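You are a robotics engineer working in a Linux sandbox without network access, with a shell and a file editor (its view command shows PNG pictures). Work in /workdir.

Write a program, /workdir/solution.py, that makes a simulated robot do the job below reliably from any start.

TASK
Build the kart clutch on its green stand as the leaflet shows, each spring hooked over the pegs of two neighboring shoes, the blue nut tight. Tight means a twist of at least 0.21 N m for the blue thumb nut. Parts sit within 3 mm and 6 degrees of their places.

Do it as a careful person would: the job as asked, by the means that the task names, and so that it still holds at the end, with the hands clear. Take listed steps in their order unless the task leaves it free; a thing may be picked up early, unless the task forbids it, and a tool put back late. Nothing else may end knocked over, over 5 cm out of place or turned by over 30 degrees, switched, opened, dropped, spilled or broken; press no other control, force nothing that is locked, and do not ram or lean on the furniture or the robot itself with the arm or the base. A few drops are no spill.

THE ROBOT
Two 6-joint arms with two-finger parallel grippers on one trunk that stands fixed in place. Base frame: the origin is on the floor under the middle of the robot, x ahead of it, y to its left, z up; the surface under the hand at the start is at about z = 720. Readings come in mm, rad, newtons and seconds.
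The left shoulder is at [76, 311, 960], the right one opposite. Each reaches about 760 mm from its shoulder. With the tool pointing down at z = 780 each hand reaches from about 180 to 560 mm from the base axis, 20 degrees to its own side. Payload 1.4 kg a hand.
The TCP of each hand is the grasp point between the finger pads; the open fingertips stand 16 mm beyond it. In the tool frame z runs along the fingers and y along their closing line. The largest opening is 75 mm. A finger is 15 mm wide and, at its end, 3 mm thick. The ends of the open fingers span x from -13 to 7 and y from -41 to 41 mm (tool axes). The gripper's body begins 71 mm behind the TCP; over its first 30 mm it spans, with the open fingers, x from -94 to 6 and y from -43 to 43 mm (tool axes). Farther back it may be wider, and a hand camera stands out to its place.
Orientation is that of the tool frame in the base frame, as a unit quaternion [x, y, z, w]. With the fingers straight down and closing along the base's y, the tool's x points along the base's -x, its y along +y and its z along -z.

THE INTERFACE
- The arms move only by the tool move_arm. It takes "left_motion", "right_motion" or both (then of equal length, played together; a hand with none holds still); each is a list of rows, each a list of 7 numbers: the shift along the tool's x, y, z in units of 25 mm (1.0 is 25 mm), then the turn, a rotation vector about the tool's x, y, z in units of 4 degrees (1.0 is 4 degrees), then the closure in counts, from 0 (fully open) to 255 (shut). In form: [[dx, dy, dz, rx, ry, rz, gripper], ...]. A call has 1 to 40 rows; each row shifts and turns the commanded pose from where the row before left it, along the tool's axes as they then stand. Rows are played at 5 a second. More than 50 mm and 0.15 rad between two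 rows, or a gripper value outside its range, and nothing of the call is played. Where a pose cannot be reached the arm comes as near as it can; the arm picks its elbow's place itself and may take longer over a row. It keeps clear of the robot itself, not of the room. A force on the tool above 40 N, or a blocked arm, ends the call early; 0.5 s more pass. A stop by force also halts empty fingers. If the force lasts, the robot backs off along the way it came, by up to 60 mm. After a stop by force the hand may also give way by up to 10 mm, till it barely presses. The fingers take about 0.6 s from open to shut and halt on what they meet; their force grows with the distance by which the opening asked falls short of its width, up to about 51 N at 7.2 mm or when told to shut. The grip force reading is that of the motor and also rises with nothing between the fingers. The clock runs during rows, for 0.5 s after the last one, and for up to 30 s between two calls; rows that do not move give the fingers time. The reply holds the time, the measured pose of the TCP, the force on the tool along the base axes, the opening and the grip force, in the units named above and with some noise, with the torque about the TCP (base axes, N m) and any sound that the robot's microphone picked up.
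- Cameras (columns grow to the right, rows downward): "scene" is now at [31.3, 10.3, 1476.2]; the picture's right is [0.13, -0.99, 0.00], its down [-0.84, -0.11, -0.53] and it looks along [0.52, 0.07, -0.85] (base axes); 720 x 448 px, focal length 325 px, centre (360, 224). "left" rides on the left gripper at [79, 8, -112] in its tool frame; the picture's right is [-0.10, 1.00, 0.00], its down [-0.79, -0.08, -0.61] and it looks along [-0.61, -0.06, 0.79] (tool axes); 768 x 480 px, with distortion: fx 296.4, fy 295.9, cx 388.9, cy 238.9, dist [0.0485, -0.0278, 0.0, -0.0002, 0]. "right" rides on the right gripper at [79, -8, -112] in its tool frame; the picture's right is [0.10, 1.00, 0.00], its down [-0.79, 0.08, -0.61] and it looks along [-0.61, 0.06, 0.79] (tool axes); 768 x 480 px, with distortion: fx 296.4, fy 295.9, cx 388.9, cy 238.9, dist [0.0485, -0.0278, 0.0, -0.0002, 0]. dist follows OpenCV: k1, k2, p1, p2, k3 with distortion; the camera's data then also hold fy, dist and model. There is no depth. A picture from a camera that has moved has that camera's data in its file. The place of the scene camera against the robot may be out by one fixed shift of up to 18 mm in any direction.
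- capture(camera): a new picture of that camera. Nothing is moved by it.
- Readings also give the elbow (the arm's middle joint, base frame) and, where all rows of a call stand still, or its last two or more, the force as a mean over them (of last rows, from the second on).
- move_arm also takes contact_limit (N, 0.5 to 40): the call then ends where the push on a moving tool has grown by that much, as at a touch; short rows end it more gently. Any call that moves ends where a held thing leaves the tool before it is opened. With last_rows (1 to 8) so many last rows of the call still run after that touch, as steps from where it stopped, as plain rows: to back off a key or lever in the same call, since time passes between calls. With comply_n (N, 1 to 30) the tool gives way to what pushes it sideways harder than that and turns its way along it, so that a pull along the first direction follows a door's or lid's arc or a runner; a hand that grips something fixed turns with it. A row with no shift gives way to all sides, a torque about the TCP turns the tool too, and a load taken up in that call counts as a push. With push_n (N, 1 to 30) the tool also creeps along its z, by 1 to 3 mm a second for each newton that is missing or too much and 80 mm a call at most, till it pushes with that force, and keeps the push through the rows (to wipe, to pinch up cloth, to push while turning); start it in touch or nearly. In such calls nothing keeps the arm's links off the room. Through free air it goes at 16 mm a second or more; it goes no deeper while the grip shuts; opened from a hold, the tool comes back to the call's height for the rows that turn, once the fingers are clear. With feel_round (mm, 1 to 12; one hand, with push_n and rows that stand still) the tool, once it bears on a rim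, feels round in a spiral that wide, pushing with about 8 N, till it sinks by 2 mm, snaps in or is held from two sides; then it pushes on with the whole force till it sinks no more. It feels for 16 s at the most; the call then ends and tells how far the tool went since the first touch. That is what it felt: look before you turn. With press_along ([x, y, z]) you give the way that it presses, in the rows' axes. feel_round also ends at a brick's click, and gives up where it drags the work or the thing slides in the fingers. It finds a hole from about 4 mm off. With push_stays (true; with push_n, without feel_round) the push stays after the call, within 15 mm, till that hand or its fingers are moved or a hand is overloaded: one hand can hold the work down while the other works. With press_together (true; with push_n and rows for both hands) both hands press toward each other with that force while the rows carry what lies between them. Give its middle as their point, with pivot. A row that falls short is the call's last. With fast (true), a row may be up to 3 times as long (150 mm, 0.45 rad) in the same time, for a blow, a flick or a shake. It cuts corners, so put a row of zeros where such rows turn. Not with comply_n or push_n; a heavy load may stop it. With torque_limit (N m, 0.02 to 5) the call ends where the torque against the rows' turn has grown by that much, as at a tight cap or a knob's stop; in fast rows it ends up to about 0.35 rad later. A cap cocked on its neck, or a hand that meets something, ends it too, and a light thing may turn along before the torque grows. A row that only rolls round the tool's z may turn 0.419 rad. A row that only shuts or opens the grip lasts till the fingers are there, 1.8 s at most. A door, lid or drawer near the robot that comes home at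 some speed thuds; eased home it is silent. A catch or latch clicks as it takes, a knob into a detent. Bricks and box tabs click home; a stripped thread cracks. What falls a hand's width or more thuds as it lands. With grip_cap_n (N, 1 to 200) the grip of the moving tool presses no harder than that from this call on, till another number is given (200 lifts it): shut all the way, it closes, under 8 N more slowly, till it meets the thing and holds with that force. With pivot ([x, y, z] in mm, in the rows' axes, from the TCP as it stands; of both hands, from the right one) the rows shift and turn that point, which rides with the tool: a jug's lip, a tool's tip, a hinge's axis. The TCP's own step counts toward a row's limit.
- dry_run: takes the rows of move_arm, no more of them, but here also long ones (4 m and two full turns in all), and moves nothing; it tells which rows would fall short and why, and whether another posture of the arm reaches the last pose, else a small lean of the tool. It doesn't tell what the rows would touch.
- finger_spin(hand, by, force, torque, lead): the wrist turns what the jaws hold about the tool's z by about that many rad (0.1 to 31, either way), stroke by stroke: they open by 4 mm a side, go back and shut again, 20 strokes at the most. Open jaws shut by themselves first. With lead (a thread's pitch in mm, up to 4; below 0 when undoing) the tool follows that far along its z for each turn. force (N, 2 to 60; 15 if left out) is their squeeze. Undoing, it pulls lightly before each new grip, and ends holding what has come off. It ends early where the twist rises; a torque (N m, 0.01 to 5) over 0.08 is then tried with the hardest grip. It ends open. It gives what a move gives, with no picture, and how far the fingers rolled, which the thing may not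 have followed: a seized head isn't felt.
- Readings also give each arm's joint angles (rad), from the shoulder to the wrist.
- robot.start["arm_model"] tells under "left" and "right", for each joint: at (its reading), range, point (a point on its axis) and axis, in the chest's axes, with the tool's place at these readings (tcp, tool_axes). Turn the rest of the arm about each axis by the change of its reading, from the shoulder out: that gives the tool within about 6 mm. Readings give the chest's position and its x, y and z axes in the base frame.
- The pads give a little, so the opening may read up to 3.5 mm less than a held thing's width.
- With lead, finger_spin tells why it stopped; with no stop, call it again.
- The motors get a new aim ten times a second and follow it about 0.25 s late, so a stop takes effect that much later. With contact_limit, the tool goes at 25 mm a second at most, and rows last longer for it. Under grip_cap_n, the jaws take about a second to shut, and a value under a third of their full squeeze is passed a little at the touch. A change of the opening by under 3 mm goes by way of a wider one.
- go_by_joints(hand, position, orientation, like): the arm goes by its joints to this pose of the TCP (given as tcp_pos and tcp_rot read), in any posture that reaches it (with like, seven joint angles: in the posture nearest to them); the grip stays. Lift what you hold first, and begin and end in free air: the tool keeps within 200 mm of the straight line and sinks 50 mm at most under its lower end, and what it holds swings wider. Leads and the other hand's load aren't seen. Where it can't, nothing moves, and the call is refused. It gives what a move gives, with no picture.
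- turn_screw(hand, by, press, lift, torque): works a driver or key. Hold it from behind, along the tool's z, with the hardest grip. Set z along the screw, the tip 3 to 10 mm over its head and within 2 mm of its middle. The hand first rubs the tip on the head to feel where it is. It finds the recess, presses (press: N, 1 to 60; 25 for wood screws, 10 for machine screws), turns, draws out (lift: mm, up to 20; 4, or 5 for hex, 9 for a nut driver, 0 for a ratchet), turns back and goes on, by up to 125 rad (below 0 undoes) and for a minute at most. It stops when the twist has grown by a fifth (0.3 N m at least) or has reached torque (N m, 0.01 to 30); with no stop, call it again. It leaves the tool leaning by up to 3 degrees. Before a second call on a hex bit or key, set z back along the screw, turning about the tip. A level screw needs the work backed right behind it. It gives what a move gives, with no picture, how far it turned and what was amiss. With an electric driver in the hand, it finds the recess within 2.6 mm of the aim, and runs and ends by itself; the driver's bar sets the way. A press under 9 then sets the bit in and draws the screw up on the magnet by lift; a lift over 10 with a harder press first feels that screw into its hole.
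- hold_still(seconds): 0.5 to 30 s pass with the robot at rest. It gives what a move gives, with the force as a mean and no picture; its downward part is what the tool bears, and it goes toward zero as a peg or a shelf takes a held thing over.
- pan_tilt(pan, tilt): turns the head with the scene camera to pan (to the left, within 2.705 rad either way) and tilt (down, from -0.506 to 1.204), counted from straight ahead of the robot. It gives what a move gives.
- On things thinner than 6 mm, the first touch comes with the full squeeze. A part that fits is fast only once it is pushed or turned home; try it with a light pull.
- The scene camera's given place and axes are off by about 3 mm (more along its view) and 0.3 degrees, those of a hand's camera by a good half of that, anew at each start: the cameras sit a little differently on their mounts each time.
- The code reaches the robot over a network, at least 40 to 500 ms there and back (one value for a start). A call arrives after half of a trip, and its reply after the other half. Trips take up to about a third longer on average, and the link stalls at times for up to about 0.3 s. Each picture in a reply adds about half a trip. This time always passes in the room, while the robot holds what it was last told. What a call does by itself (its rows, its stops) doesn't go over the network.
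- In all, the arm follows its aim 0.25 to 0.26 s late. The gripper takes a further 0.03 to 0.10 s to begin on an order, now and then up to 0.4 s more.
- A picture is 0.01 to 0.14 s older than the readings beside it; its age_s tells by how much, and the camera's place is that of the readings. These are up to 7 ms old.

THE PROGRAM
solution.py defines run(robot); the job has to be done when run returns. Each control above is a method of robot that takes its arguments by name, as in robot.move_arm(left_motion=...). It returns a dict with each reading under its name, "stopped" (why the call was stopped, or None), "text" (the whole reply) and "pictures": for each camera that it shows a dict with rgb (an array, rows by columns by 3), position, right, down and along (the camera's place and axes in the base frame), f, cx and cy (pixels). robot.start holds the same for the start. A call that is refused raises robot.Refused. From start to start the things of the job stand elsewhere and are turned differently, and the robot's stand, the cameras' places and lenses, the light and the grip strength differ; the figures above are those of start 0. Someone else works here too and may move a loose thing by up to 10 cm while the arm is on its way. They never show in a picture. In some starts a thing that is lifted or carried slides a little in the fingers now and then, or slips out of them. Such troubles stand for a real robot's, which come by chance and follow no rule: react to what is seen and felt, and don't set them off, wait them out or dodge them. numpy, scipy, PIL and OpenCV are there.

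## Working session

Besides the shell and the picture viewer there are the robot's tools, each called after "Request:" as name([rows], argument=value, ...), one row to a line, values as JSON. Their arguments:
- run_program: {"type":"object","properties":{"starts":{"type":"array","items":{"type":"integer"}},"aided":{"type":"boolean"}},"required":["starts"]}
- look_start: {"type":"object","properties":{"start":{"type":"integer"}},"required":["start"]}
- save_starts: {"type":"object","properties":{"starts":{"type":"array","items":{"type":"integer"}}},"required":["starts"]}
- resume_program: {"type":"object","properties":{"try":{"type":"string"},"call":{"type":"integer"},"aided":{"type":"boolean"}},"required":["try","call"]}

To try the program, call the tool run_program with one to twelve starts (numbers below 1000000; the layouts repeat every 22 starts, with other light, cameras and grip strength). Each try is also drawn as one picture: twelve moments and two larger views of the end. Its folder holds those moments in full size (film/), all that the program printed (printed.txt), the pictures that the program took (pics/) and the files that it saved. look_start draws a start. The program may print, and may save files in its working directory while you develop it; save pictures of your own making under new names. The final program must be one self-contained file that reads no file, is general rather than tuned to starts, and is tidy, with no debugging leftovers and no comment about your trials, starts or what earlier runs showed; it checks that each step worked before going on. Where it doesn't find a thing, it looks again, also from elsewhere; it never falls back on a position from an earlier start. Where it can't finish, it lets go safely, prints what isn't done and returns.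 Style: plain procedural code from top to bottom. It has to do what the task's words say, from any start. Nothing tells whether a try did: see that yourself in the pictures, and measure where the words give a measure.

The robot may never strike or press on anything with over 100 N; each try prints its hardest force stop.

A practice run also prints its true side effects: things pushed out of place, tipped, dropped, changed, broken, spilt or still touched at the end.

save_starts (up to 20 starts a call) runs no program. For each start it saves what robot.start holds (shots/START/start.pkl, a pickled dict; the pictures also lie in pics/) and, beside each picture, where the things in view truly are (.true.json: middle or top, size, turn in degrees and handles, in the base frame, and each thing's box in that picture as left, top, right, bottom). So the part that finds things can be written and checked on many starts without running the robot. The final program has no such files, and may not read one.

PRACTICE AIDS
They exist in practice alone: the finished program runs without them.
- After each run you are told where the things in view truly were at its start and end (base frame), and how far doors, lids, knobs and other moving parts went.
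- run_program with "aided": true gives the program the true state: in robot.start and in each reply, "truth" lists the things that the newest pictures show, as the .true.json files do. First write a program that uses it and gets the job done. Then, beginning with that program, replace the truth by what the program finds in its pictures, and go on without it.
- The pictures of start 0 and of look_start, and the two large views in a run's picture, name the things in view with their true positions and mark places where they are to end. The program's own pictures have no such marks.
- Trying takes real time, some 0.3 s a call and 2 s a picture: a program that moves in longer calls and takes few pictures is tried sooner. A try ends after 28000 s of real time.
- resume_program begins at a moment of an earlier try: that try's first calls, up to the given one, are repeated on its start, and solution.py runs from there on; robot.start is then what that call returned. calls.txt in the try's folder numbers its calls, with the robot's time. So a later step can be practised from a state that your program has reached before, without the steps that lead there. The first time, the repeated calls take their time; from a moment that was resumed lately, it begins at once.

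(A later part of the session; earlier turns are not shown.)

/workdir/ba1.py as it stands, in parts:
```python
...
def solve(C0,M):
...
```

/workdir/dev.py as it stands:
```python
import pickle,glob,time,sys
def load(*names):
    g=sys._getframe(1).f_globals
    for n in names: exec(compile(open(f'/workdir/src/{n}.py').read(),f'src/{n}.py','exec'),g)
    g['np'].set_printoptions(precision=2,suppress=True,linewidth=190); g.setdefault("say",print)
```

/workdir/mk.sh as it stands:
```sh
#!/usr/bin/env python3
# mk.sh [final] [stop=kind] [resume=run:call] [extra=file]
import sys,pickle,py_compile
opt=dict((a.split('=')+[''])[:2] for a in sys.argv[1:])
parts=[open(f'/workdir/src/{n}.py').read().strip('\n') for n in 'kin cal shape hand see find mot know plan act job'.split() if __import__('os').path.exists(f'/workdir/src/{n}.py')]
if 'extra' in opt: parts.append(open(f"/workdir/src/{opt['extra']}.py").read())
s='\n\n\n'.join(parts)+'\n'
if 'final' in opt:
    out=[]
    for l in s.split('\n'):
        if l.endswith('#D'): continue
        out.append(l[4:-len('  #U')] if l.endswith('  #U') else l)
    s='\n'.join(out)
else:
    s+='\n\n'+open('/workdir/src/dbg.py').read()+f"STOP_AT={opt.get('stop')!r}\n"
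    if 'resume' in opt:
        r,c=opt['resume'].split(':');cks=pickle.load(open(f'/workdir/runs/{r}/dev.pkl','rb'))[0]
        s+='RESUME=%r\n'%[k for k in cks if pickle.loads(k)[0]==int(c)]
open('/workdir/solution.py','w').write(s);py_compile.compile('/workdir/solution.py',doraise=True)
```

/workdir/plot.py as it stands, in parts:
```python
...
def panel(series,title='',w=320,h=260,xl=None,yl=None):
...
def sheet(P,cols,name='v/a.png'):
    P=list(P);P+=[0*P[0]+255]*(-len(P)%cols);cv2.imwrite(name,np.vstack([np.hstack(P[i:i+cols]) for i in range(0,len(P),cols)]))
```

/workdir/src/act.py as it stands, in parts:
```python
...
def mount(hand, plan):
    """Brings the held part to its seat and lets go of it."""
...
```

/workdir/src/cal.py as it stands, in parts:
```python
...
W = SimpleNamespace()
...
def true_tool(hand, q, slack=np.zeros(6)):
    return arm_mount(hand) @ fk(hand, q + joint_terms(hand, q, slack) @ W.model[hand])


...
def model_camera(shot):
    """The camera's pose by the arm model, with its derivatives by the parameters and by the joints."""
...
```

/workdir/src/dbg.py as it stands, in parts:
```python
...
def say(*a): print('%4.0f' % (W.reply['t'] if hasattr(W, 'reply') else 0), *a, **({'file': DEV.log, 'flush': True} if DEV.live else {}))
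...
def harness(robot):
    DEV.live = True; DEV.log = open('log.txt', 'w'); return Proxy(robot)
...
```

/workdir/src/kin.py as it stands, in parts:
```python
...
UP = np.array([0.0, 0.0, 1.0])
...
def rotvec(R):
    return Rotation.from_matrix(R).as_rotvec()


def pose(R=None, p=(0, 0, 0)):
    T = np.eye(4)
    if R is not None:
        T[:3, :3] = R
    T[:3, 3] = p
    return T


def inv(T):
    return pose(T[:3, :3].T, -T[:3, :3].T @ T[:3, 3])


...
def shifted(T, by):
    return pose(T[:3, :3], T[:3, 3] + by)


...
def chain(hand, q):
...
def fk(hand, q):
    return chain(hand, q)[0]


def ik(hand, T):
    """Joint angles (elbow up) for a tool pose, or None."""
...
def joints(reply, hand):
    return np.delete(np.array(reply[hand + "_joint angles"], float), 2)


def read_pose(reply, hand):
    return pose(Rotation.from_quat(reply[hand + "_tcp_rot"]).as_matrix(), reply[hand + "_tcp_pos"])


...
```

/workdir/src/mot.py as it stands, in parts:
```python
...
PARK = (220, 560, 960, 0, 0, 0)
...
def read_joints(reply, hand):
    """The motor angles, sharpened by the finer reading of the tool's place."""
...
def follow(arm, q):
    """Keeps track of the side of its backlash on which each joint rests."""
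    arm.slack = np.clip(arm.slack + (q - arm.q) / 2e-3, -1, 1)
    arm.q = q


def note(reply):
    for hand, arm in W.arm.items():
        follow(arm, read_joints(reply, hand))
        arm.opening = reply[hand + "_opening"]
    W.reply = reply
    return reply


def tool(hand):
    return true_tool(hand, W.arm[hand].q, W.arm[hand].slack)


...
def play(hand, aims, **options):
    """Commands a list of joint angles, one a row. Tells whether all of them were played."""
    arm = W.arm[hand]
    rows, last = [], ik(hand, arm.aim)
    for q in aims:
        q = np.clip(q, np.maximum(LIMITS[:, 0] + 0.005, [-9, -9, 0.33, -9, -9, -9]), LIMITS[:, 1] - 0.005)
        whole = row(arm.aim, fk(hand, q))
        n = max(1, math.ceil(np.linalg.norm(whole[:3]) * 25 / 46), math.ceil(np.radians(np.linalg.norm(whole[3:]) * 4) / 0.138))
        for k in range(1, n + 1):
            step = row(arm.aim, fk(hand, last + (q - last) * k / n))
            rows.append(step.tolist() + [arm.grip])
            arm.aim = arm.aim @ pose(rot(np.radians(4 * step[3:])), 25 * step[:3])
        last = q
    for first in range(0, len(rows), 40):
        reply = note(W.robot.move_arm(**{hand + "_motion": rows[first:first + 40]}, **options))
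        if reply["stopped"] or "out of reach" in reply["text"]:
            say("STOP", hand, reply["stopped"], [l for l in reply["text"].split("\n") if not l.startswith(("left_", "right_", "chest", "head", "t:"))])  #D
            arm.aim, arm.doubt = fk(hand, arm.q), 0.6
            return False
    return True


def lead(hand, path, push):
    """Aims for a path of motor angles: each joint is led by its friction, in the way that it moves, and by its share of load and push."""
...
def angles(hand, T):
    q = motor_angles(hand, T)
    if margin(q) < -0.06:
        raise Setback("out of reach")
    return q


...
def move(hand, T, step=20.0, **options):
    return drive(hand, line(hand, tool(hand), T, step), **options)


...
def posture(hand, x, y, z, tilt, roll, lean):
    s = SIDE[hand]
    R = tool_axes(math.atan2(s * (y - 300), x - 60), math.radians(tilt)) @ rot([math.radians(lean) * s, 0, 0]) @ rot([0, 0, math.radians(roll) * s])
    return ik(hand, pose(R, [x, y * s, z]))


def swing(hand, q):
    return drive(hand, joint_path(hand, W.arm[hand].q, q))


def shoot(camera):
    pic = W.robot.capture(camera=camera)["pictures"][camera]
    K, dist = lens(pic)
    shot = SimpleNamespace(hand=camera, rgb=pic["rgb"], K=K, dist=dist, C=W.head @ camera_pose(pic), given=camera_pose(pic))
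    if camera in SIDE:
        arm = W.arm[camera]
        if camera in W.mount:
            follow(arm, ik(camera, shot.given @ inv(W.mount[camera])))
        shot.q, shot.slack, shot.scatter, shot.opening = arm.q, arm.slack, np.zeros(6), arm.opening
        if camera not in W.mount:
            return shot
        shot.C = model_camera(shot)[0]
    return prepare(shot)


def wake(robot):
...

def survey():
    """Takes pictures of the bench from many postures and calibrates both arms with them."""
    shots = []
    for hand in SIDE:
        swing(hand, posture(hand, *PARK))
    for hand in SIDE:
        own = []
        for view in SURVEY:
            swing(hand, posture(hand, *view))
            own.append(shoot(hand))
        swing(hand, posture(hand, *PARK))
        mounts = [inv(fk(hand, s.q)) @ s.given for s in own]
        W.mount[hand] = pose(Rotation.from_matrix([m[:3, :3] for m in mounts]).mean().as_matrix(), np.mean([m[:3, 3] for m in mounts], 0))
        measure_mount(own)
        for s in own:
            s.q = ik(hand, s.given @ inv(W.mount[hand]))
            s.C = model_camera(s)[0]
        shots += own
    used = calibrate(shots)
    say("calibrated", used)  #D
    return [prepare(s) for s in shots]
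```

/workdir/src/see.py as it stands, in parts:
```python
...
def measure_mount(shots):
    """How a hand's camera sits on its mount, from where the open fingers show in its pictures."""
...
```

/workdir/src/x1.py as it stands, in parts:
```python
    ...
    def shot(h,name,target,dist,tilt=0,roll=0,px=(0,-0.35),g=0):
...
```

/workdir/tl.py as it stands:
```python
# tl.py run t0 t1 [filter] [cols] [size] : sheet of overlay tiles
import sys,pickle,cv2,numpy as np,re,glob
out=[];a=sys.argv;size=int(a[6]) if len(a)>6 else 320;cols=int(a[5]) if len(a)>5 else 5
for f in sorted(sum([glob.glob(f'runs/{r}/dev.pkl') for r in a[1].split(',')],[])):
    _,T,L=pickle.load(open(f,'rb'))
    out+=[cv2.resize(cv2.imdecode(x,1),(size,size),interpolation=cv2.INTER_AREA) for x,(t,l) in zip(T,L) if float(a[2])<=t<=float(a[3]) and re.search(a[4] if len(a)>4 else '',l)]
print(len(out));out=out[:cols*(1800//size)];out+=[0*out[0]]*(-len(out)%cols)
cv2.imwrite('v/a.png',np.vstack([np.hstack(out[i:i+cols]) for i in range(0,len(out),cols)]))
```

```bash
cd /workdir && cat >> t45.py <<'E'
        A=np.vstack([np.c_[np.eye(3),c[:3,:3].T] for T,c,n,q in R]);e2=(mm.inv()*M).as_rotvec();z=np.linalg.lstsq(A,e2.ravel(),rcond=None)[0];rr=(e2.ravel()-A@z).reshape(-1,3)
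        print('    rot bias',np.degrees(z),np.degrees(rr.std(0)), 'mount',np.degrees((mm*Rotation.from_rotvec(z[:3])).as_rotvec()))
        print('    big',[(R[i][2],res[i].round(1).tolist(),len([c for c in C if c[0]==R[i][2]-1][0][2].get(h+'_motion',[]))) for i in np.argsort(-np.linalg.norm(res,axis=1))[:5]], 'median',np.median(np.linalg.norm(res,axis=1)))
E
python3 t45.py
```

```text
014_start1 left 72 m [  78.98    7.73 -112.22] b [-1.03  1.59  0.89] res [0.29 0.25 0.23] [0.78 0.83 0.86] rot [-28.41 -31.37  91.77] [0.09 0.07 0.12]
    tcp-fk [ 0.05 -0.01 -0.01] [0.27 0.31 0.3 ]
    rot bias [-0.01  0.09 -0.07  0.    0.03 -0.12] [0.07 0.09 0.1 ] mount [-28.47 -31.32  91.67]
    big [(185, [-0.6, 0.8, -0.5], 5), (70, [0.8, -0.5, 0.2], 26), (189, [0.4, -0.2, 0.9], 6), (16, [0.7, 0.3, -0.3], 20), (46, [0.0, 0.8, -0.2], 20)] median 0.32549985200566944
014_start1 right 9 m [  79.24   -7.86 -111.81] b [-0.13  0.47  0.87] res [0.35 0.26 0.26] [0.67 0.55 0.35] rot [-30.58 -27.75  81.07] [0.14 0.1  0.25]
    tcp-fk [ 0.02 -0.01  0.03] [0.22 0.25 0.2 ]
    rot bias [ 0.    0.04 -0.05  0.03 -0.01 -0.06] [0.1  0.18 0.21] mount [-30.58 -27.73  81.01]
    big [(27, [-0.7, -0.1, -0.4], 20), (39, [0.3, 0.6, 0.3], 10), (33, [0.5, 0.0, -0.3], 7), (29, [-0.4, 0.3, -0.1], 13), (23, [-0.1, -0.4, 0.2], 6)] median 0.4772575662002162
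014_start2 left 75 m [  78.99    7.68 -112.  ] b [0.88 1.22 0.93] res [0.21 0.2  0.23] [0.57 0.83 0.8 ] rot [-28.5  -31.37  91.79] [0.06 0.08 0.09]
    tcp-fk [ 0.01 -0.04 -0.01] [0.3  0.25 0.3 ]
    rot bias [ 0.03 -0.03 -0.02  0.01 -0.07  0.01] [0.07 0.06 0.07] mount [-28.45 -31.36  91.79]
    big [(213, [0.6, -0.8, -0.5], 20), (4, [-0.3, 0.2, -0.8], 5), (167, [-0.5, 0.4, -0.2], 3), (14, [0.6, -0.2, -0.0], 7), (6, [0.1, -0.3, 0.5], 8)] median 0.2808405965097763
014_start2 right 9 m [  79.09   -7.81 -112.12] b [0.29 0.54 0.52] res [0.24 0.22 0.18] [0.46 0.47 0.28] rot [-30.59 -27.75  81.15] [0.1  0.08 0.14]
    tcp-fk [-0.09  0.03 -0.14] [0.25 0.24 0.17]
    rot bias [ 0.05 -0.02  0.04 -0.02 -0.1   0.04] [0.06 0.1  0.12] mount [-30.55 -27.72  81.2 ]
    big [(39, [0.5, 0.5, -0.1], 10), (29, [-0.3, 0.2, -0.2], 13), (37, [-0.3, -0.2, 0.3], 11), (31, [0.0, -0.3, -0.1], 15), (33, [0.3, 0.0, 0.1], 7)] median 0.28323258261263895
014_start11 left 55 m [  79.08    7.56 -112.36] b [ 1.01 -1.71  0.68] res [0.38 0.3  0.38] [1.14 0.98 1.6 ] rot [-28.48 -31.37  91.8 ] [0.09 0.11 0.15]
    tcp-fk [ 0.01  0.01 -0.03] [0.3  0.27 0.34]
    rot bias [ 0.02 -0.02 -0.08  0.03 -0.1  -0.04] [0.09 0.12 0.13] mount [-28.42 -31.38  91.73]
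    big [(86, [0.2, 0.4, -1.6], 4), (62, [-0.9, 0.5, -0.8], 3), (72, [0.6, 1.0, -0.6], 16), (6, [1.1, 0.0, 0.0], 9), (57, [-0.8, 0.5, 0.3], 4)] median 0.3731841965378765
014_start11 right 9 m [  79.29   -7.68 -111.26] b [ 0.61 -0.37  1.44] res [0.28 0.27 0.27] [0.56 0.49 0.44] rot [-30.53 -27.81  81.12] [0.16 0.11 0.17]
    tcp-fk [ 0.06  0.09 -0.01] [0.22 0.31 0.35]
    rot bias [ 0.07 -0.06 -0.02  0.13 -0.1   0.05] [0.07 0.15 0.14] mount [-30.43 -27.82  81.13]
    big [(33, [0.6, -0.4, -0.0], 7), (39, [0.4, 0.5, 0.4], 10), (29, [-0.4, 0.3, -0.1], 13), (23, [-0.0, -0.0, -0.4], 6), (31, [-0.2, -0.1, 0.3], 15)] median 0.39318602123978846
014_start14 left 62 m [  79.14    7.67 -112.16] b [-0.44 -1.5   0.76] res [0.46 0.29 0.54] [1.51 0.85 2.73] rot [-28.48 -31.37  91.75] [0.09 0.1  0.16]
    tcp-fk [0.07 0.03 0.01] [0.33 0.29 0.38]
    rot bias [ 0.01  0.06 -0.08  0.01 -0.03 -0.1 ] [0.1  0.12 0.14] mount [-28.49 -31.33  91.66]
    big [(46, [-1.3, 0.1, -2.7], 25), (14, [1.5, -0.5, -0.7], 7), (44, [-0.4, -0.4, -1.6], 39), (68, [-1.0, 0.6, 0.6], 5), (379, [0.5, 0.0, 1.1], 5)] median 0.43617582094330404
014_start14 right 85 m [  79.11   -7.9  -112.29] b [ 0.23 -0.39  0.31] res [0.32 0.28 0.39] [0.87 0.88 1.93] rot [-30.58 -27.72  81.05] [0.08 0.1  0.13]
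    tcp-fk [-0.02  0.02  0.03] [0.29 0.28 0.34]
    rot bias [ 0.03 -0.04  0.05 -0.01 -0.03  0.06] [0.1  0.1  0.11] mount [-30.55 -27.72  81.11]
    big [(345, [-0.3, -0.6, -1.9], 3), (206, [0.0, -0.1, -1.4], 17), (331, [0.8, -0.9, -0.5], 15), (37, [-0.7, 0.7, 0.3], 11), (441, [0.8, -0.5, -0.4], 23)] median 0.42197981779616117
```

```bash
cd /workdir
python3 - <<'E'
import re
s=open('src/mot.py').read()
s=s.replace('''        arm = W.arm[camera]
        if camera in W.mount:
            follow(arm, ik(camera, shot.given @ inv(W.mount[camera])))
        shot.q, shot.slack, shot.scatter, shot.opening = arm.q, arm.slack, np.zeros(6), arm.opening
''','''        arm = W.arm[camera]
        shot.q, shot.slack, shot.scatter, shot.opening = arm.q, arm.slack, np.zeros(6), arm.opening
''')
s=s.replace('''        mounts = [inv(fk(hand, s.q)) @ s.given for s in own]
        W.mount[hand] = pose(Rotation.from_matrix([m[:3, :3] for m in mounts]).mean().as_matrix(), np.mean([m[:3, 3] for m in mounts], 0))
        measure_mount(own)
        for s in own:
            s.q = ik(hand, s.given @ inv(W.mount[hand]))
            s.C = model_camera(s)[0]
''','''        W.mount[hand] = nominal_mount(own)
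        measure_mount(own)
        for s in own:
            s.C = model_camera(s)[0]
''')
s=s.replace('''def survey():''','''def nominal_mount(shots):
    """Where a hand's camera is said to sit on its tool; the places given with its pictures are all out by one shift."""
    tools = [fk(s.hand, s.q) for s in shots]
    A = np.vstack([np.c_[T[:3, :3], np.eye(3)] for T in tools] + [0.15 * np.eye(6)[3:]])
    place = np.linalg.lstsq(A, np.concatenate([s.given[:3, 3] - T[:3, 3] for s, T in zip(shots, tools)] + [np.zeros(3)]), rcond=None)[0][:3]
    return pose(Rotation.from_matrix([T[:3, :3].T @ s.given[:3, :3] for s, T in zip(shots, tools)]).mean().as_matrix(), place)


def survey():''')
s=s.replace('''        last = q
    for first''','''        last = q
    rows += [[0.0] * 6 + [arm.grip]] * 3
    for first''')
open('src/mot.py','w').write(s)
E
cat > src/e5.py <<'E'
def drive(hand, path, push=0.0, free=True, **options):
    arm = W.arm[hand]
    start = arm.q
    done = play(hand, lead(hand, path, push), **options)
    DRIVES.append((hand, start, path[-1], ik(hand, arm.aim), arm.q, arm.way, arm.load, push, free and done, len(path), arm.friction.copy()))
    return done
def experiment(robot):
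    robot = harness(robot); wake(robot); rng = np.random.default_rng(int(robot.start['left_tcp_pos'][0] * 10))
    hand = 'left'
    swing(hand, posture(hand, *PARK))
    for p in ((460, 100, 900, 0, -60, 0), (460, 0, 900, 24, 10, 0), (350, 400, 860, 0, 30, 0), (460, 150, 880, 12, 60, 0)):
        q = posture(hand, *p); T = true_tool(hand, q)
        swing(hand, angles(hand, shifted(T, 40 * UP)))
        for k in range(14):
            d = np.r_[rng.normal(0, 1, 2), 0]
            move(hand, shifted(T, d + 14 * UP), 8); move(hand, shifted(T, d + 5 * UP), 3)
            if k % 5 == 0:
                for _ in range(2): note(robot.hold_still(seconds=0.5))
                note(robot.hold_still(seconds=3))
            move(hand, shifted(T, d), 3)
            say(k, tool(hand)[:3, 3] - T[:3, 3] - d)
E
./mk.sh extra=e5
```

```text
(no output)
```

Request:
run_program(starts=[1,2,11])

```text
start 1: the program ran to its end; ended at 474 s after 209 calls; force stops 0; side effects: none; picture: runs/015_start1/film.png
truly, at the start (base frame, mm): black spacer middle [481.0, 612.0, 724.0], turned 101.0 degrees; drive plate middle [563.0, 324.0, 729.0], turned 25.0 degrees; clutch shoe middle [518.0, -308.0, 732.0], turned 53.0 degrees; brass weight middle [361.0, 86.0, 732.0], turned 114.0 degrees; red spring middle [435.0, -167.0, 735.0], turned -97.0 degrees; clutch shoe middle [320.0, -154.0, 732.0], turned 0.0 degrees; brass weight middle [390.0, -186.0, 725.0], turned 82.0 degrees; red spring middle [484.0, -173.0, 735.0], turned -97.0 degrees; clutch shoe middle [414.0, 1.0, 732.0], turned -7.0 degrees; brass weight middle [601.0, -232.0, 736.0], turned -168.0 degrees; red spring middle [534.0, -179.0, 735.0], turned -97.0 degrees; clutch shoe middle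 [521.0, -1.0, 732.0], turned -84.0 degrees; brass weight middle [695.0, -248.0, 732.0], turned -94.0 degrees; red spring middle [583.0, -185.0, 735.0], turned -97.0 degrees; bronze bush middle [282.0, 535.0, 740.0], turned -161.0 degrees; gold grease guard middle [498.0, 461.0, 725.0], turned 81.0 degrees
truly, at the end (base frame, mm): black spacer middle [481.0, 612.0, 724.0], turned 101.0 degrees; drive plate middle [563.0, 324.0, 729.0], turned 25.0 degrees; clutch shoe middle [518.0, -308.0, 732.0], turned 53.0 degrees; brass weight middle [361.0, 86.0, 732.0], turned 114.0 degrees; red spring middle [435.0, -167.0, 735.0], turned -97.0 degrees; clutch shoe middle [320.0, -154.0, 732.0], turned 0.0 degrees; brass weight middle [390.0, -186.0, 725.0], turned 82.0 degrees; red spring middle [484.0, -173.0, 735.0], turned -97.0 degrees; clutch shoe middle [414.0, 1.0, 732.0], turned -7.0 degrees; brass weight middle [601.0, -232.0, 736.0], turned -168.0 degrees; red spring middle [534.0, -179.0, 735.0], turned -97.0 degrees; clutch shoe middle [521.0, -1.0, 732.0], turned -84.0 degrees; brass weight middle [695.0, -248.0, 732.0], turned -94.0 degrees; red spring middle [583.0, -185.0, 735.0], turned -97.0 degrees; bronze bush middle [282.0, 535.0, 740.0], turned -161.0 degrees; gold grease guard middle [498.0, 461.0, 725.0], turned 81.0 degrees

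start 2: the program ran to its end; ended at 436 s after 209 calls; force stops 0; side effects: none; picture: runs/015_start2/film.png
truly, at the start (base frame, mm): black spacer middle [353.0, 403.0, 724.0], turned 67.0 degrees; drive plate middle [322.0, 27.0, 729.0], turned 35.0 degrees; clutch shoe middle [550.0, -88.0, 732.0], turned -153.0 degrees; brass weight middle [563.0, -283.0, 736.0], turned -44.0 degrees; red spring middle [408.0, -232.0, 735.0], turned -89.0 degrees; clutch shoe middle [441.0, -101.0, 732.0], turned -15.0 degrees; red spring middle [458.0, -232.0, 735.0], turned -89.0 degrees; clutch shoe middle [435.0, -6.0, 732.0], turned 160.0 degrees; brass weight middle [634.0, -371.0, 732.0], turned -180.0 degrees; red spring middle [508.0, -231.0, 735.0], turned -89.0 degrees; clutch shoe middle [311.0, -139.0, 732.0], turned 170.0 degrees; red spring middle [558.0, -231.0, 735.0], turned -89.0 degrees; bronze bush middle [453.0, 478.0, 740.0], turned -125.0 degrees; gold grease guard middle [389.0, 266.0, 725.0], turned 138.0 degrees; clutch drum middle [609.0, 55.0, 745.0], turned 28.0 degrees; thrust washer middle [483.0, -279.0, 733.0], turned -89.0 degrees
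truly, at the end (base frame, mm): black spacer middle [353.0, 403.0, 724.0], turned 67.0 degrees; drive plate middle [322.0, 27.0, 729.0], turned 35.0 degrees; clutch shoe middle [550.0, -88.0, 732.0], turned -153.0 degrees; brass weight middle [563.0, -283.0, 736.0], turned -44.0 degrees; red spring middle [408.0, -232.0, 735.0], turned -89.0 degrees; clutch shoe middle [441.0, -101.0, 732.0], turned -15.0 degrees; red spring middle [458.0, -232.0, 735.0], turned -89.0 degrees; clutch shoe middle [435.0, -6.0, 732.0], turned 160.0 degrees; brass weight middle [634.0, -371.0, 732.0], turned -180.0 degrees; red spring middle [508.0, -231.0, 735.0], turned -89.0 degrees; clutch shoe middle [311.0, -139.0, 732.0], turned 170.0 degrees; red spring middle [558.0, -231.0, 735.0], turned -89.0 degrees; bronze bush middle [453.0, 478.0, 740.0], turned -125.0 degrees; gold grease guard middle [389.0, 266.0, 725.0], turned 138.0 degrees; clutch drum middle [609.0, 55.0, 745.0], turned 28.0 degrees; thrust washer middle [483.0, -279.0, 733.0], turned -89.0 degrees

start 11: the program ran to its end; ended at 468 s after 209 calls; force stops 0; side effects: none; picture: runs/015_start11/film.png
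truly, at the start (base frame, mm): black spacer middle [658.0, 224.0, 724.0], turned -175.0 degrees; drive plate middle [290.0, 125.0, 729.0], turned -69.0 degrees; clutch shoe middle [409.0, 182.0, 732.0], turned 86.0 degrees; brass weight middle [693.0, -251.0, 732.0], turned 77.0 degrees; red spring middle [428.0, -255.0, 735.0], turned -74.0 degrees; clutch shoe middle [243.0, -215.0, 732.0], turned 85.0 degrees; brass weight middle [444.0, -49.0, 732.0], turned 141.0 degrees; red spring middle [476.0, -240.0, 735.0], turned -74.0 degrees; clutch shoe middle [596.0, -94.0, 732.0], turned 67.0 degrees; brass weight middle [698.0, -330.0, 732.0], turned 120.0 degrees; red spring middle [524.0, -226.0, 735.0], turned -74.0 degrees; clutch shoe middle [328.0, -32.0, 732.0], turned -50.0 degrees; brass weight middle [264.0, -33.0, 732.0], turned 147.0 degrees; red spring middle [572.0, -212.0, 735.0], turned -74.0 degrees; bronze bush middle [379.0, 276.0, 740.0], turned 135.0 degrees; gold grease guard middle [518.0, 323.0, 725.0], turned -86.0 degrees
truly, at the end (base frame, mm): black spacer middle [658.0, 224.0, 724.0], turned -175.0 degrees; drive plate middle [290.0, 125.0, 729.0], turned -69.0 degrees; clutch shoe middle [409.0, 182.0, 732.0], turned 86.0 degrees; brass weight middle [693.0, -251.0, 732.0], turned 77.0 degrees; red spring middle [428.0, -255.0, 735.0], turned -74.0 degrees; clutch shoe middle [243.0, -215.0, 732.0], turned 85.0 degrees; brass weight middle [444.0, -49.0, 732.0], turned 141.0 degrees; red spring middle [476.0, -240.0, 735.0], turned -74.0 degrees; clutch shoe middle [596.0, -94.0, 732.0], turned 67.0 degrees; brass weight middle [698.0, -330.0, 732.0], turned 120.0 degrees; red spring middle [524.0, -226.0, 735.0], turned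 -74.0 degrees; clutch shoe middle [328.0, -32.0, 732.0], turned -50.0 degrees; brass weight middle [264.0, -33.0, 732.0], turned 147.0 degrees; red spring middle [572.0, -212.0, 735.0], turned -74.0 degrees; bronze bush middle [379.0, 276.0, 740.0], turned 135.0 degrees; gold grease guard middle [518.0, 323.0, 725.0], turned -86.0 degrees
```

```bash
cd /workdir && cat > t46.py <<'E'
from dev import *
from plot import *
load('kin','cal','shape','hand','see','find','mot')
P=[]
for run in ('015_start1','015_start2','015_start11'):
    C,D=pickle.load(open(f'runs/{run}/calls.pkl','rb'))
    h='left'
    # creep
    cr=[]
    for a,b in zip(C,C[1:]):
        if b[1]=='hold_still': cr.append((b[2]['seconds'],read_pose(b[3],h)[:3,3]-read_pose(a[3],h)[:3,3],(read_joints(b[3],h)-read_joints(a[3],h))*1e3))
    for k in range(3): print(run,'creep',k,np.sqrt(np.mean([c[1]**2 for c in cr[k::3]],0)),np.sqrt(np.mean([c[2]**2 for c in cr[k::3]],0)))
    miss=np.array([(d[4]-d[2])*1e3 for d in D]);way=np.array([d[5] for d in D]);mv=np.array([(d[2]-d[1])*1e3 for d in D]);n=np.arange(len(D))
    for j in range(6): P.append(panel([(n[way[:,j]>0],miss[way[:,j]>0,j],'r'),(n[way[:,j]<0],miss[way[:,j]<0,j],'b')],f'{run} j{j+1}',300,300,yl=(-15,15)))
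sheet(P,6)
E
python3 t46.py
```

```text
015_start1 creep 0 [0.14 0.09 0.16] [0.26 0.24 0.7  0.33 0.24 0.62]
015_start1 creep 1 [0.1  0.08 0.17] [0.26 0.31 0.35 0.18 0.19 0.74]
015_start1 creep 2 [0.39 0.2  0.92] [0.34 0.77 3.51 3.28 0.44 1.19]
015_start2 creep 0 [0.08 0.06 0.13] [0.2  0.25 0.36 0.18 0.28 0.45]
015_start2 creep 1 [0.1  0.03 0.16] [0.11 0.3  0.42 0.28 0.1  0.17]
015_start2 creep 2 [0.26 0.22 0.49] [0.55 0.77 1.12 0.68 0.43 0.56]
015_start11 creep 0 [0.09 0.07 0.19] [0.17 0.51 0.71 0.5  0.43 0.38]
015_start11 creep 1 [0.1  0.08 0.15] [0.17 0.41 0.64 0.43 0.32 0.06]
015_start11 creep 2 [0.23 0.22 0.51] [0.49 0.96 0.93 0.37 0.22 0.53]
```

View /workdir/v/a.png

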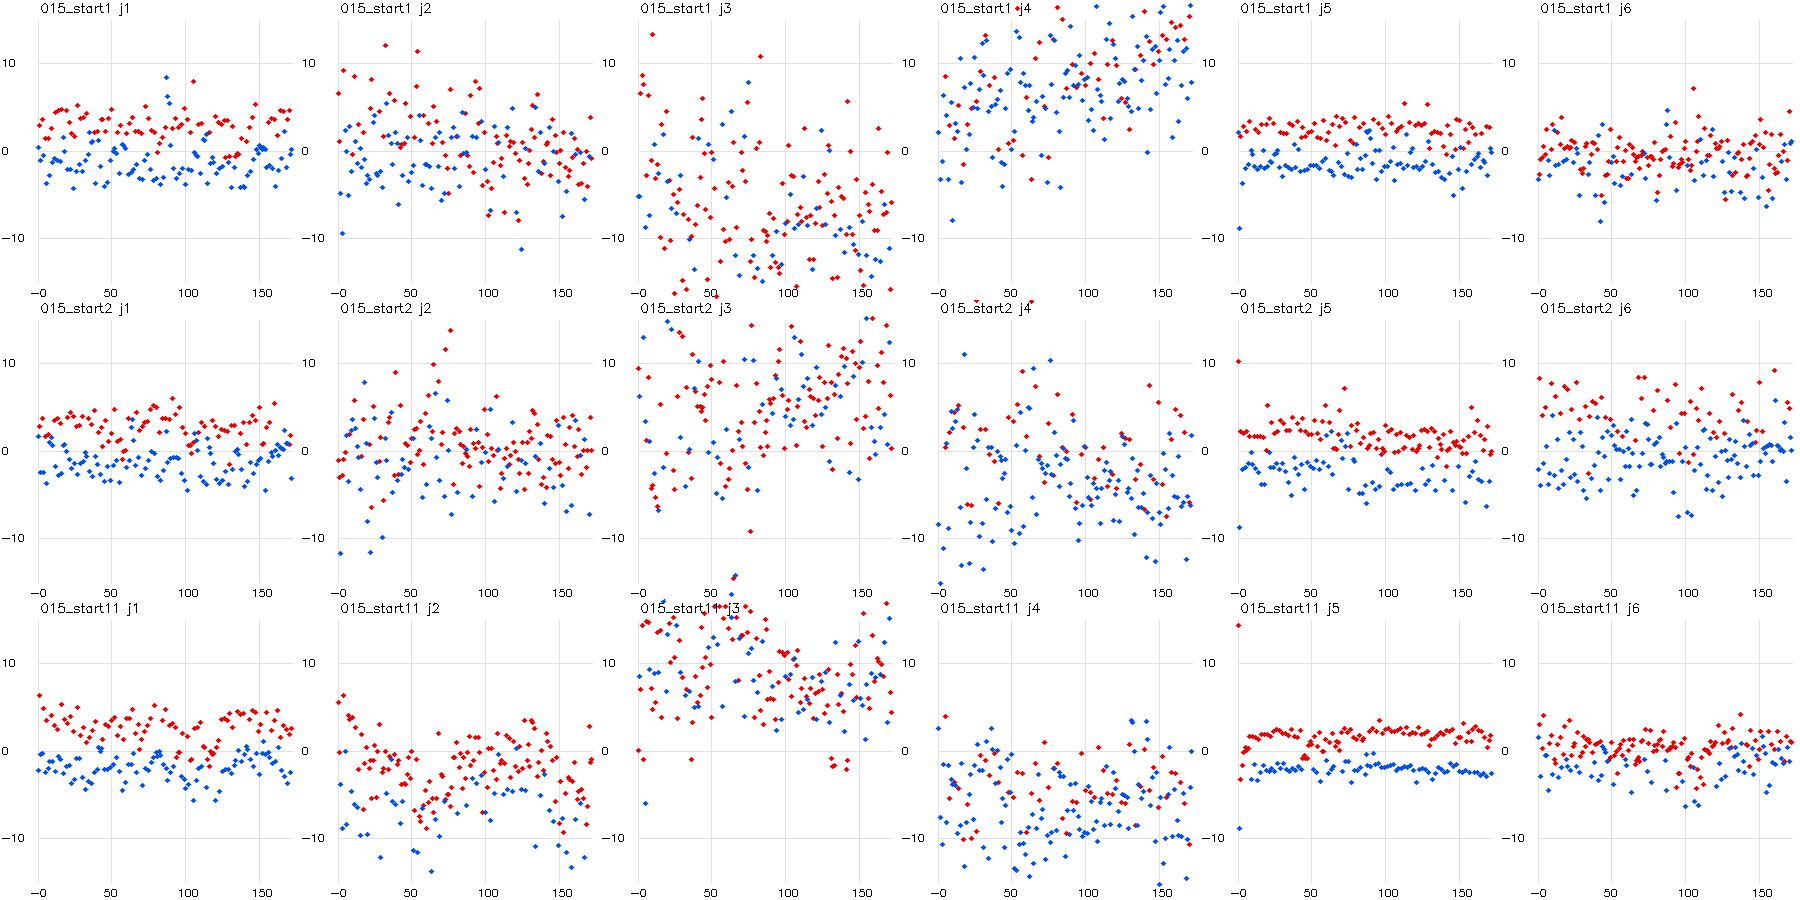

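```bash
cd /workdir && cat > t47.py <<'E'
from dev import *
from plot import *
load('kin','cal','shape','hand','see','find','mot')
P=[]
for run in ('015_start1','015_start2','015_start11'):
    C,D=pickle.load(open(f'runs/{run}/calls.pkl','rb'))
    h='left'
    miss=np.array([np.r_[fk(h,d[4])[:3,3]-fk(h,d[2])[:3,3],rotvec(fk(h,d[4])[:3,:3]@fk(h,d[2])[:3,:3].T)*1e3] for d in D]);n=np.arange(len(D))
    dz=np.array([fk(h,d[2])[2,3]-fk(h,d[1])[2,3] for d in D]);k=(n-1)%43;ty=np.where(k==0,3,(k-1)%3)
    for j in range(6): P.append(panel([(n[ty==t],miss[ty==t,j],c) for t,c in enumerate(('r-','g-','b-'))],f'{run} {"x y z rx ry rz".split()[j]}',300,300,yl=(-6,6) if j<3 else (-15,15)))
sheet(P,6)
C,D=pickle.load(open(f'runs/015_start2/calls.pkl','rb'))
for d in D[44:66]: print(d[9],'want',(d[2]-d[1])*1e3,'lag',(d[3]-d[4])*1e3,'miss',(d[4]-d[2])*1e3)
E
python3 t47.py
```

```text
16 want [  272.41  -148.15   110.56  -382.31     7.92 -1133.98] lag [  6.04 -33.2   11.12 -15.28   9.54 -15.51] miss [ 0.47 -0.99  4.96 -3.15  3.74  1.51]
5 want [  -1.3    -0.44  100.58 -100.96   -4.07   -2.27] lag [ -3.   -32.3    9.62 -15.89  -8.61 -13.32] miss [-3.5  -1.91  6.51 -2.56 -4.38 -0.68]
5 want [  3.61   4.66  24.64 -31.33   4.43   0.78] lag [  3.04  26.85  12.73 -17.61  10.99  10.14] miss [ 3.46  0.9   3.44 -0.92  2.28  3.85]
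3 want [ -4.35  -0.23  11.26 -16.56  -3.26  -5.23] lag [ -4.73  27.16   8.82 -11.43 -11.65 -16.16] miss [-1.74  0.61  7.35 -7.09 -1.28  2.2 ]
4 want [  4.09  -1.57 -61.47  62.15   2.2   -0.04] lag [  5.42 -32.18 -22.64  14.73  11.36 -10.72] miss [ 1.09 -2.14 -0.12  3.8   1.9  -3.31]
5 want [ -0.97   4.79  31.42 -37.74  -1.85   3.42] lag [ -3.13  29.07   6.29 -12.14 -11.15  10.37] miss [-3.37 -1.26  9.84 -6.31 -1.83  3.65]
3 want [  3.43   3.32   6.6  -12.19   1.86  -3.59] lag [  4.49  26.47   7.87  -9.37  11.39 -15.74] miss [ 1.97  1.41  8.21 -9.15  1.84  1.72]
4 want [ -5.37 -12.05 -45.92  57.5   -3.18  -4.85] lag [ -4.78 -35.73 -23.75  15.07 -10.88 -16.94] miss [-1.69  1.48  0.98  3.43 -2.05  2.94]
5 want [  1.8    1.32  30.08 -37.29   2.1   -2.84] lag [  1.68  25.26  -1.84  -7.96   9.73 -14.61] miss [  4.79   2.45  18.11 -10.65   3.52   0.59]
3 want [-4.73 -0.32 -1.79 -7.81 -3.49 -0.53] lag [ -5.42  25.18 -17.9  -19.11 -11.91 -14.2 ] miss [-1.06  2.54 -4.84  0.58 -1.06  0.19]
4 want [  5.04   1.11 -57.09  57.66   2.63   3.47] lag [  5.44  28.23 -22.13  13.22  11.34  11.85] miss [ 1.08 -0.37 -0.74  5.32  1.95  2.19]
5 want [ -0.96   2.95  32.14 -39.3   -1.9   -2.09] lag [ -2.84  27.77   8.36  -9.1  -10.83 -14.12] miss [-3.65  0.03  7.86 -9.4  -2.13  0.15]
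3 want [ 3.71  1.99  8.63 -9.12  2.15 -0.09] lag [  5.2   24.5   17.49 -22.86  11.96 -10.77] miss [ 1.27  3.36 -1.39  4.38  1.29 -3.23]
4 want [  1.47 -16.19 -32.67  42.57  -0.21   5.75] lag [  7.44 -28.94 -17.35   9.4    9.9   12.37] miss [-0.93 -5.27 -5.46  9.1   3.43  1.62]
7 want [  1.05   8.06  36.54 -42.97  -3.38  -1.51] lag [  6.54  29.34   5.86  -9.79 -11.59 -13.94] miss [-0.05 -1.57 10.27 -8.68 -1.37 -0.06]
3 want [ 0.12  3.69  6.07 -9.78  1.4   0.12] lag [  6.36  23.39  20.3  -18.65   8.01 -12.22] miss [ 0.11  4.3  -4.05  0.07  5.25 -1.8 ]
4 want [ -4.71  -1.33 -56.61  57.54  -7.07  -2.44] lag [ -4.58 -30.44 -25.37  16.82 -14.71 -16.17] miss [-1.91 -3.84  2.48  1.72  1.74  2.19]
5 want [  2.03   6.43  28.91 -35.69  -1.69  -2.09] lag [  2.84  21.49  19.33 -23.4  -11.18 -14.27] miss [ 3.67  6.38 -3.24  4.95 -1.79  0.3 ]
3 want [ -4.58  -5.02  17.68 -21.93   1.38  -0.24] lag [ -5.39 -37.13  18.23 -23.42   9.96 -12.23] miss [-1.14  2.76 -2.04  4.89  3.29 -1.78]
4 want [ -4.27  -9.71 -41.83  45.91  -5.42  -3.19] lag [ -9.27 -35.77  -6.25   1.39 -15.23 -17.55] miss [  2.74   1.42 -16.47  17.07   2.21   3.55]
7 want [ -2.62   1.23  47.76 -51.01  -2.16  -3.45] lag [-10.12  25.55  16.12 -13.23 -10.25 -13.7 ] miss [ 3.62  2.25  0.11 -5.37 -2.7  -0.31]
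4 want [ -3.55  -0.19  16.33 -13.13   2.73   0.37] lag [ -7.74  17.89  30.76 -28.02  12.91  -8.95] miss [  1.22   9.9  -14.57   9.49   0.31  -5.04]
```

View /workdir/v/a.png

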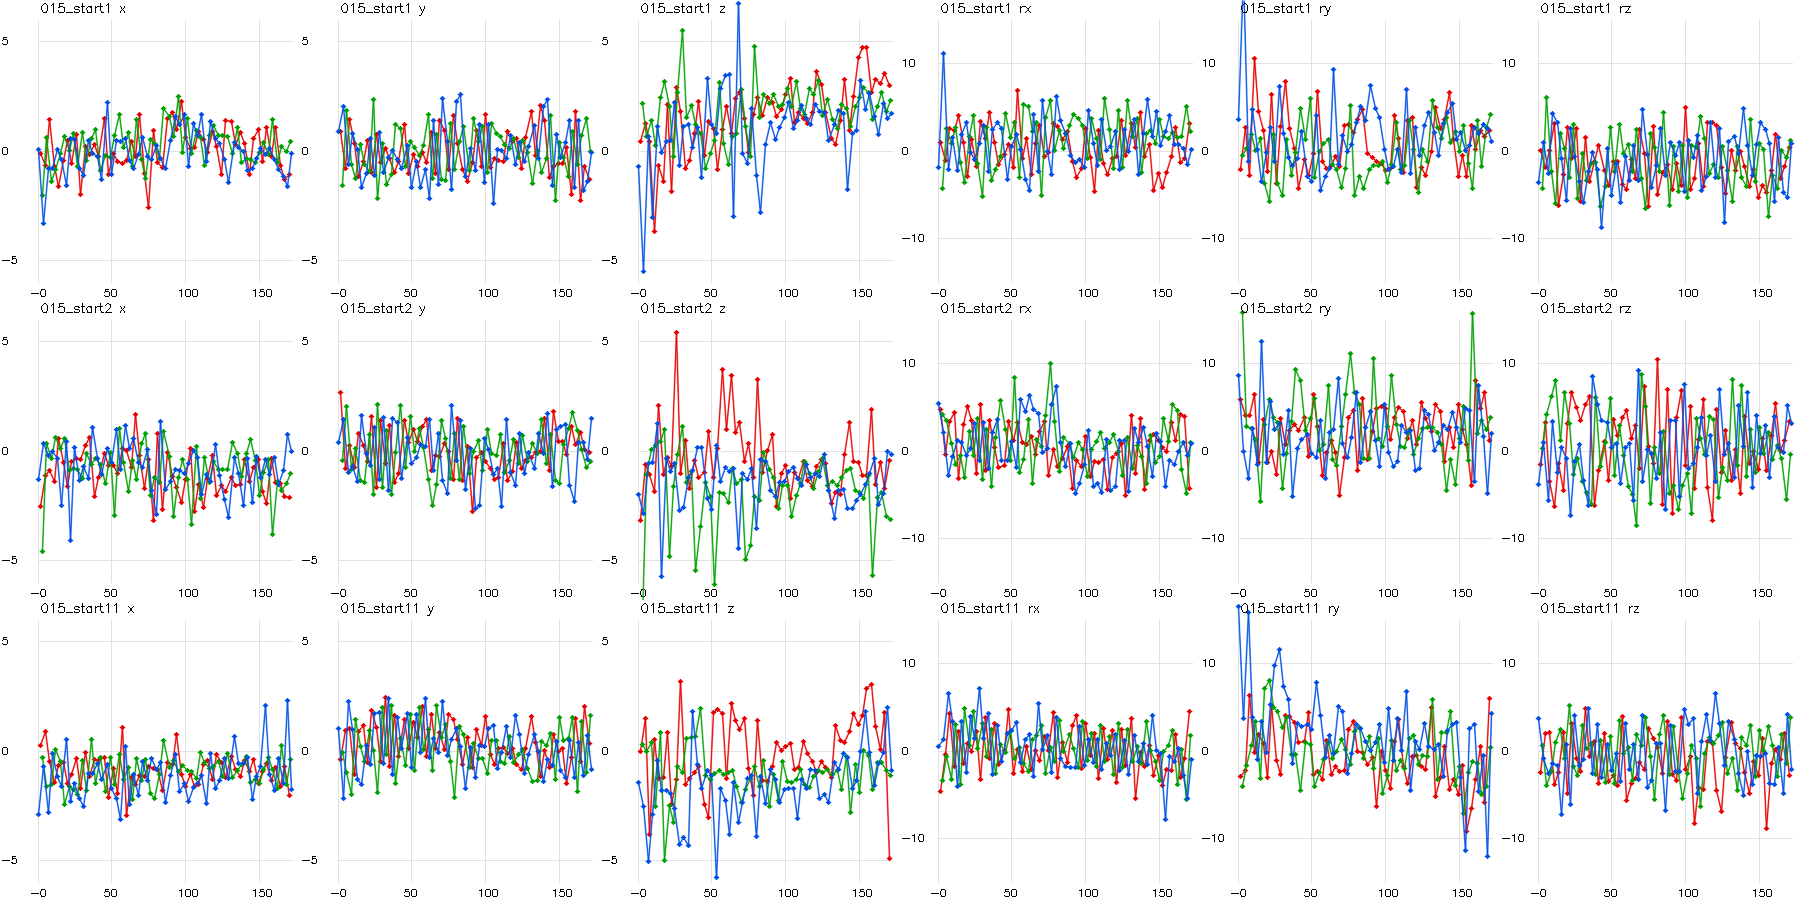

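```bash
cd /workdir && cat > t48.py <<'E'
from dev import *
load('kin','cal','shape','hand','see','find','mot')
h='left';DATA=[]
def jac(q):
    T,P,A=chain(h,q);return np.vstack([np.cross(A,T[:3,3]-P).T,A.T])
for run in ('015_start1','015_start2','015_start11'):
    C,D=pickle.load(open(f'runs/{run}/calls.pkl','rb'))
    DATA.append([(d[4]-d[2],d[5],d[2]-d[1],jac(d[2])) for d in D])
def report(name,f):
    R=np.vstack([np.array(f(D))[10:] for D in DATA]);print('%-30s'%name,np.sqrt((R**2).mean(0))*[1,1,1,1e3,1e3,1e3],'P(<1.2) %.2f'%np.mean(np.hypot(R[:,0],R[:,1])<1.2))
report('none',lambda D:[J@m for m,w,mv,J in D])
def lms(gf,gp,gr,thr):
    def f(D):
        fr=np.zeros(6);e=np.zeros(6);out=[]
        for m,w,mv,J in D:
            r=m-w*fr-np.linalg.solve(J,e);t=J@r;out.append(t)
            fr+=gf*np.clip(r,-.005,.005)*w*(abs(mv)>thr);e+=np.clip(t,-3,3)*np.repeat([gp,gr],3)
        return out
    return f
for a in ((.06,.25,.25,.008),(.06,.25,.25,.0012),(.06,.15,.05,.0012),(.1,.15,.05,.0012),(.1,.1,.05,.0012),(.2,.1,.05,.0012),(.05,.07,.03,.0012)): report(str(a),lms(*a))
def kf(sj,sp,qe,qr,qf):
    def f(D):
        x=np.zeros(12);P=np.diag(np.r_[np.full(6,3e-3),2,2,2,np.full(3,3e-3)]**2);out=[]
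        for m,w,mv,J in D:
            Ji=np.linalg.inv(J);H=np.c_[np.diag(w),Ji];r=m-H@x;out.append(J@r)
            P+=np.diag(np.r_[np.full(6,qf),np.full(3,qe),np.full(3,qr)]**2)
            R=np.diag(np.full(6,sj**2))+sp**2*Ji[:,:3]@Ji[:,:3].T
            K=P@H.T@np.linalg.inv(H@P@H.T+R);x=x+K@r;P=P-K@H@P
        return out
    return f
for a in ((2e-3,.6,.1,1e-4,1e-4),(2e-3,.6,.2,2e-4,2e-4),(2e-3,.6,.05,1e-4,3e-4)): report(str(a),kf(*a))
E
python3 t48.py
```

```text
none                           [1.21 1.11 1.98 2.78 3.7  3.59] P(<1.2) 0.38
(0.06, 0.25, 0.25, 0.008)      [0.93 1.11 1.39 2.48 3.4  3.61] P(<1.2) 0.48
(0.06, 0.25, 0.25, 0.0012)     [0.79 0.69 1.29 1.84 3.23 2.49] P(<1.2) 0.77
(0.06, 0.15, 0.05, 0.0012)     [0.78 0.7  1.29 1.9  3.12 2.52] P(<1.2) 0.77
(0.1, 0.15, 0.05, 0.0012)      [0.79 0.7  1.29 1.9  3.15 2.53] P(<1.2) 0.77
(0.1, 0.1, 0.05, 0.0012)       [0.79 0.7  1.29 1.91 3.18 2.52] P(<1.2) 0.76
(0.2, 0.1, 0.05, 0.0012)       [0.82 0.71 1.35 2.   3.31 2.6 ] P(<1.2) 0.75
(0.05, 0.07, 0.03, 0.0012)     [0.78 0.72 1.31 1.96 3.16 2.55] P(<1.2) 0.77
(0.002, 0.6, 0.1, 0.0001, 0.0001) [0.86 0.73 1.17 1.98 3.36 2.33] P(<1.2) 0.76
(0.002, 0.6, 0.2, 0.0002, 0.0002) [0.83 0.7  1.16 1.89 3.24 2.36] P(<1.2) 0.78
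(0.002, 0.6, 0.05, 0.0001, 0.0003) [0.84 0.74 1.21 1.95 3.24 2.41] P(<1.2) 0.76
```

```bash
cd /workdir && tail -22 runs/014_start14/log.txt | cut -c1-150 | grep -v '^  '; python3 - <<'E'
import json,glob
seen={}
for f in glob.glob('/workdir/shots/*/pics/*.true.json'):
    for t in json.load(open(f))['things']: seen.setdefault(t['name'],set()).add(tuple(t['size']))
print(seen)
E
python3 tl.py '014_start14' 900 2000 'track weight' 6 300
```

```text
1213     adjust shoe 0.00 [0. 0. 0.] 0.4
1213   held 0.41 [1.28 0.38 0.18] [ 0.02  0.16 -0.  ] opening 7.7
1218   stand 0.39 [446.02  13.43 711.03] [-0.94 -1.65 -0.33] [-0.   -0.02  0.04]
1218     adjust plate 0.00 [ 0.  0. -0.] -0.8
1218     adjust shoe 0.00 [ 0.  0. -0.] 0.8
1218 # 543 weight
1218 pick weight [ 523.19 -142.96  719.87] right w 8.8 tilt 12 way 15 cost 4.2
1225 Traceback (most recent call last):
<run_path>.Setback: the weight is not where it was

1225 end, cpu 96
{'black spacer': {(30.0, 30.0, 8.0)}, 'drive plate': {(96.0, 96.0, 18.0)}, 'clutch shoe': {(32.0, 64.0, 24.0)}, 'brass weight': {(9.0, 9.0, 25.0)}, 'red spring': {(45.0, 8.0, 8.0)}, 'bronze bush': {(25.0, 25.0, 40.0)}, 'gold grease guard': {(92.0, 92.0, 10.0)}, 'clutch drum': {(106.0, 106.0, 50.0)}, 'thrust washer': {(30.0, 30.0, 3.0)}, 'blue thumb nut': {(32.0, 32.0, 16.0)}}
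3
```

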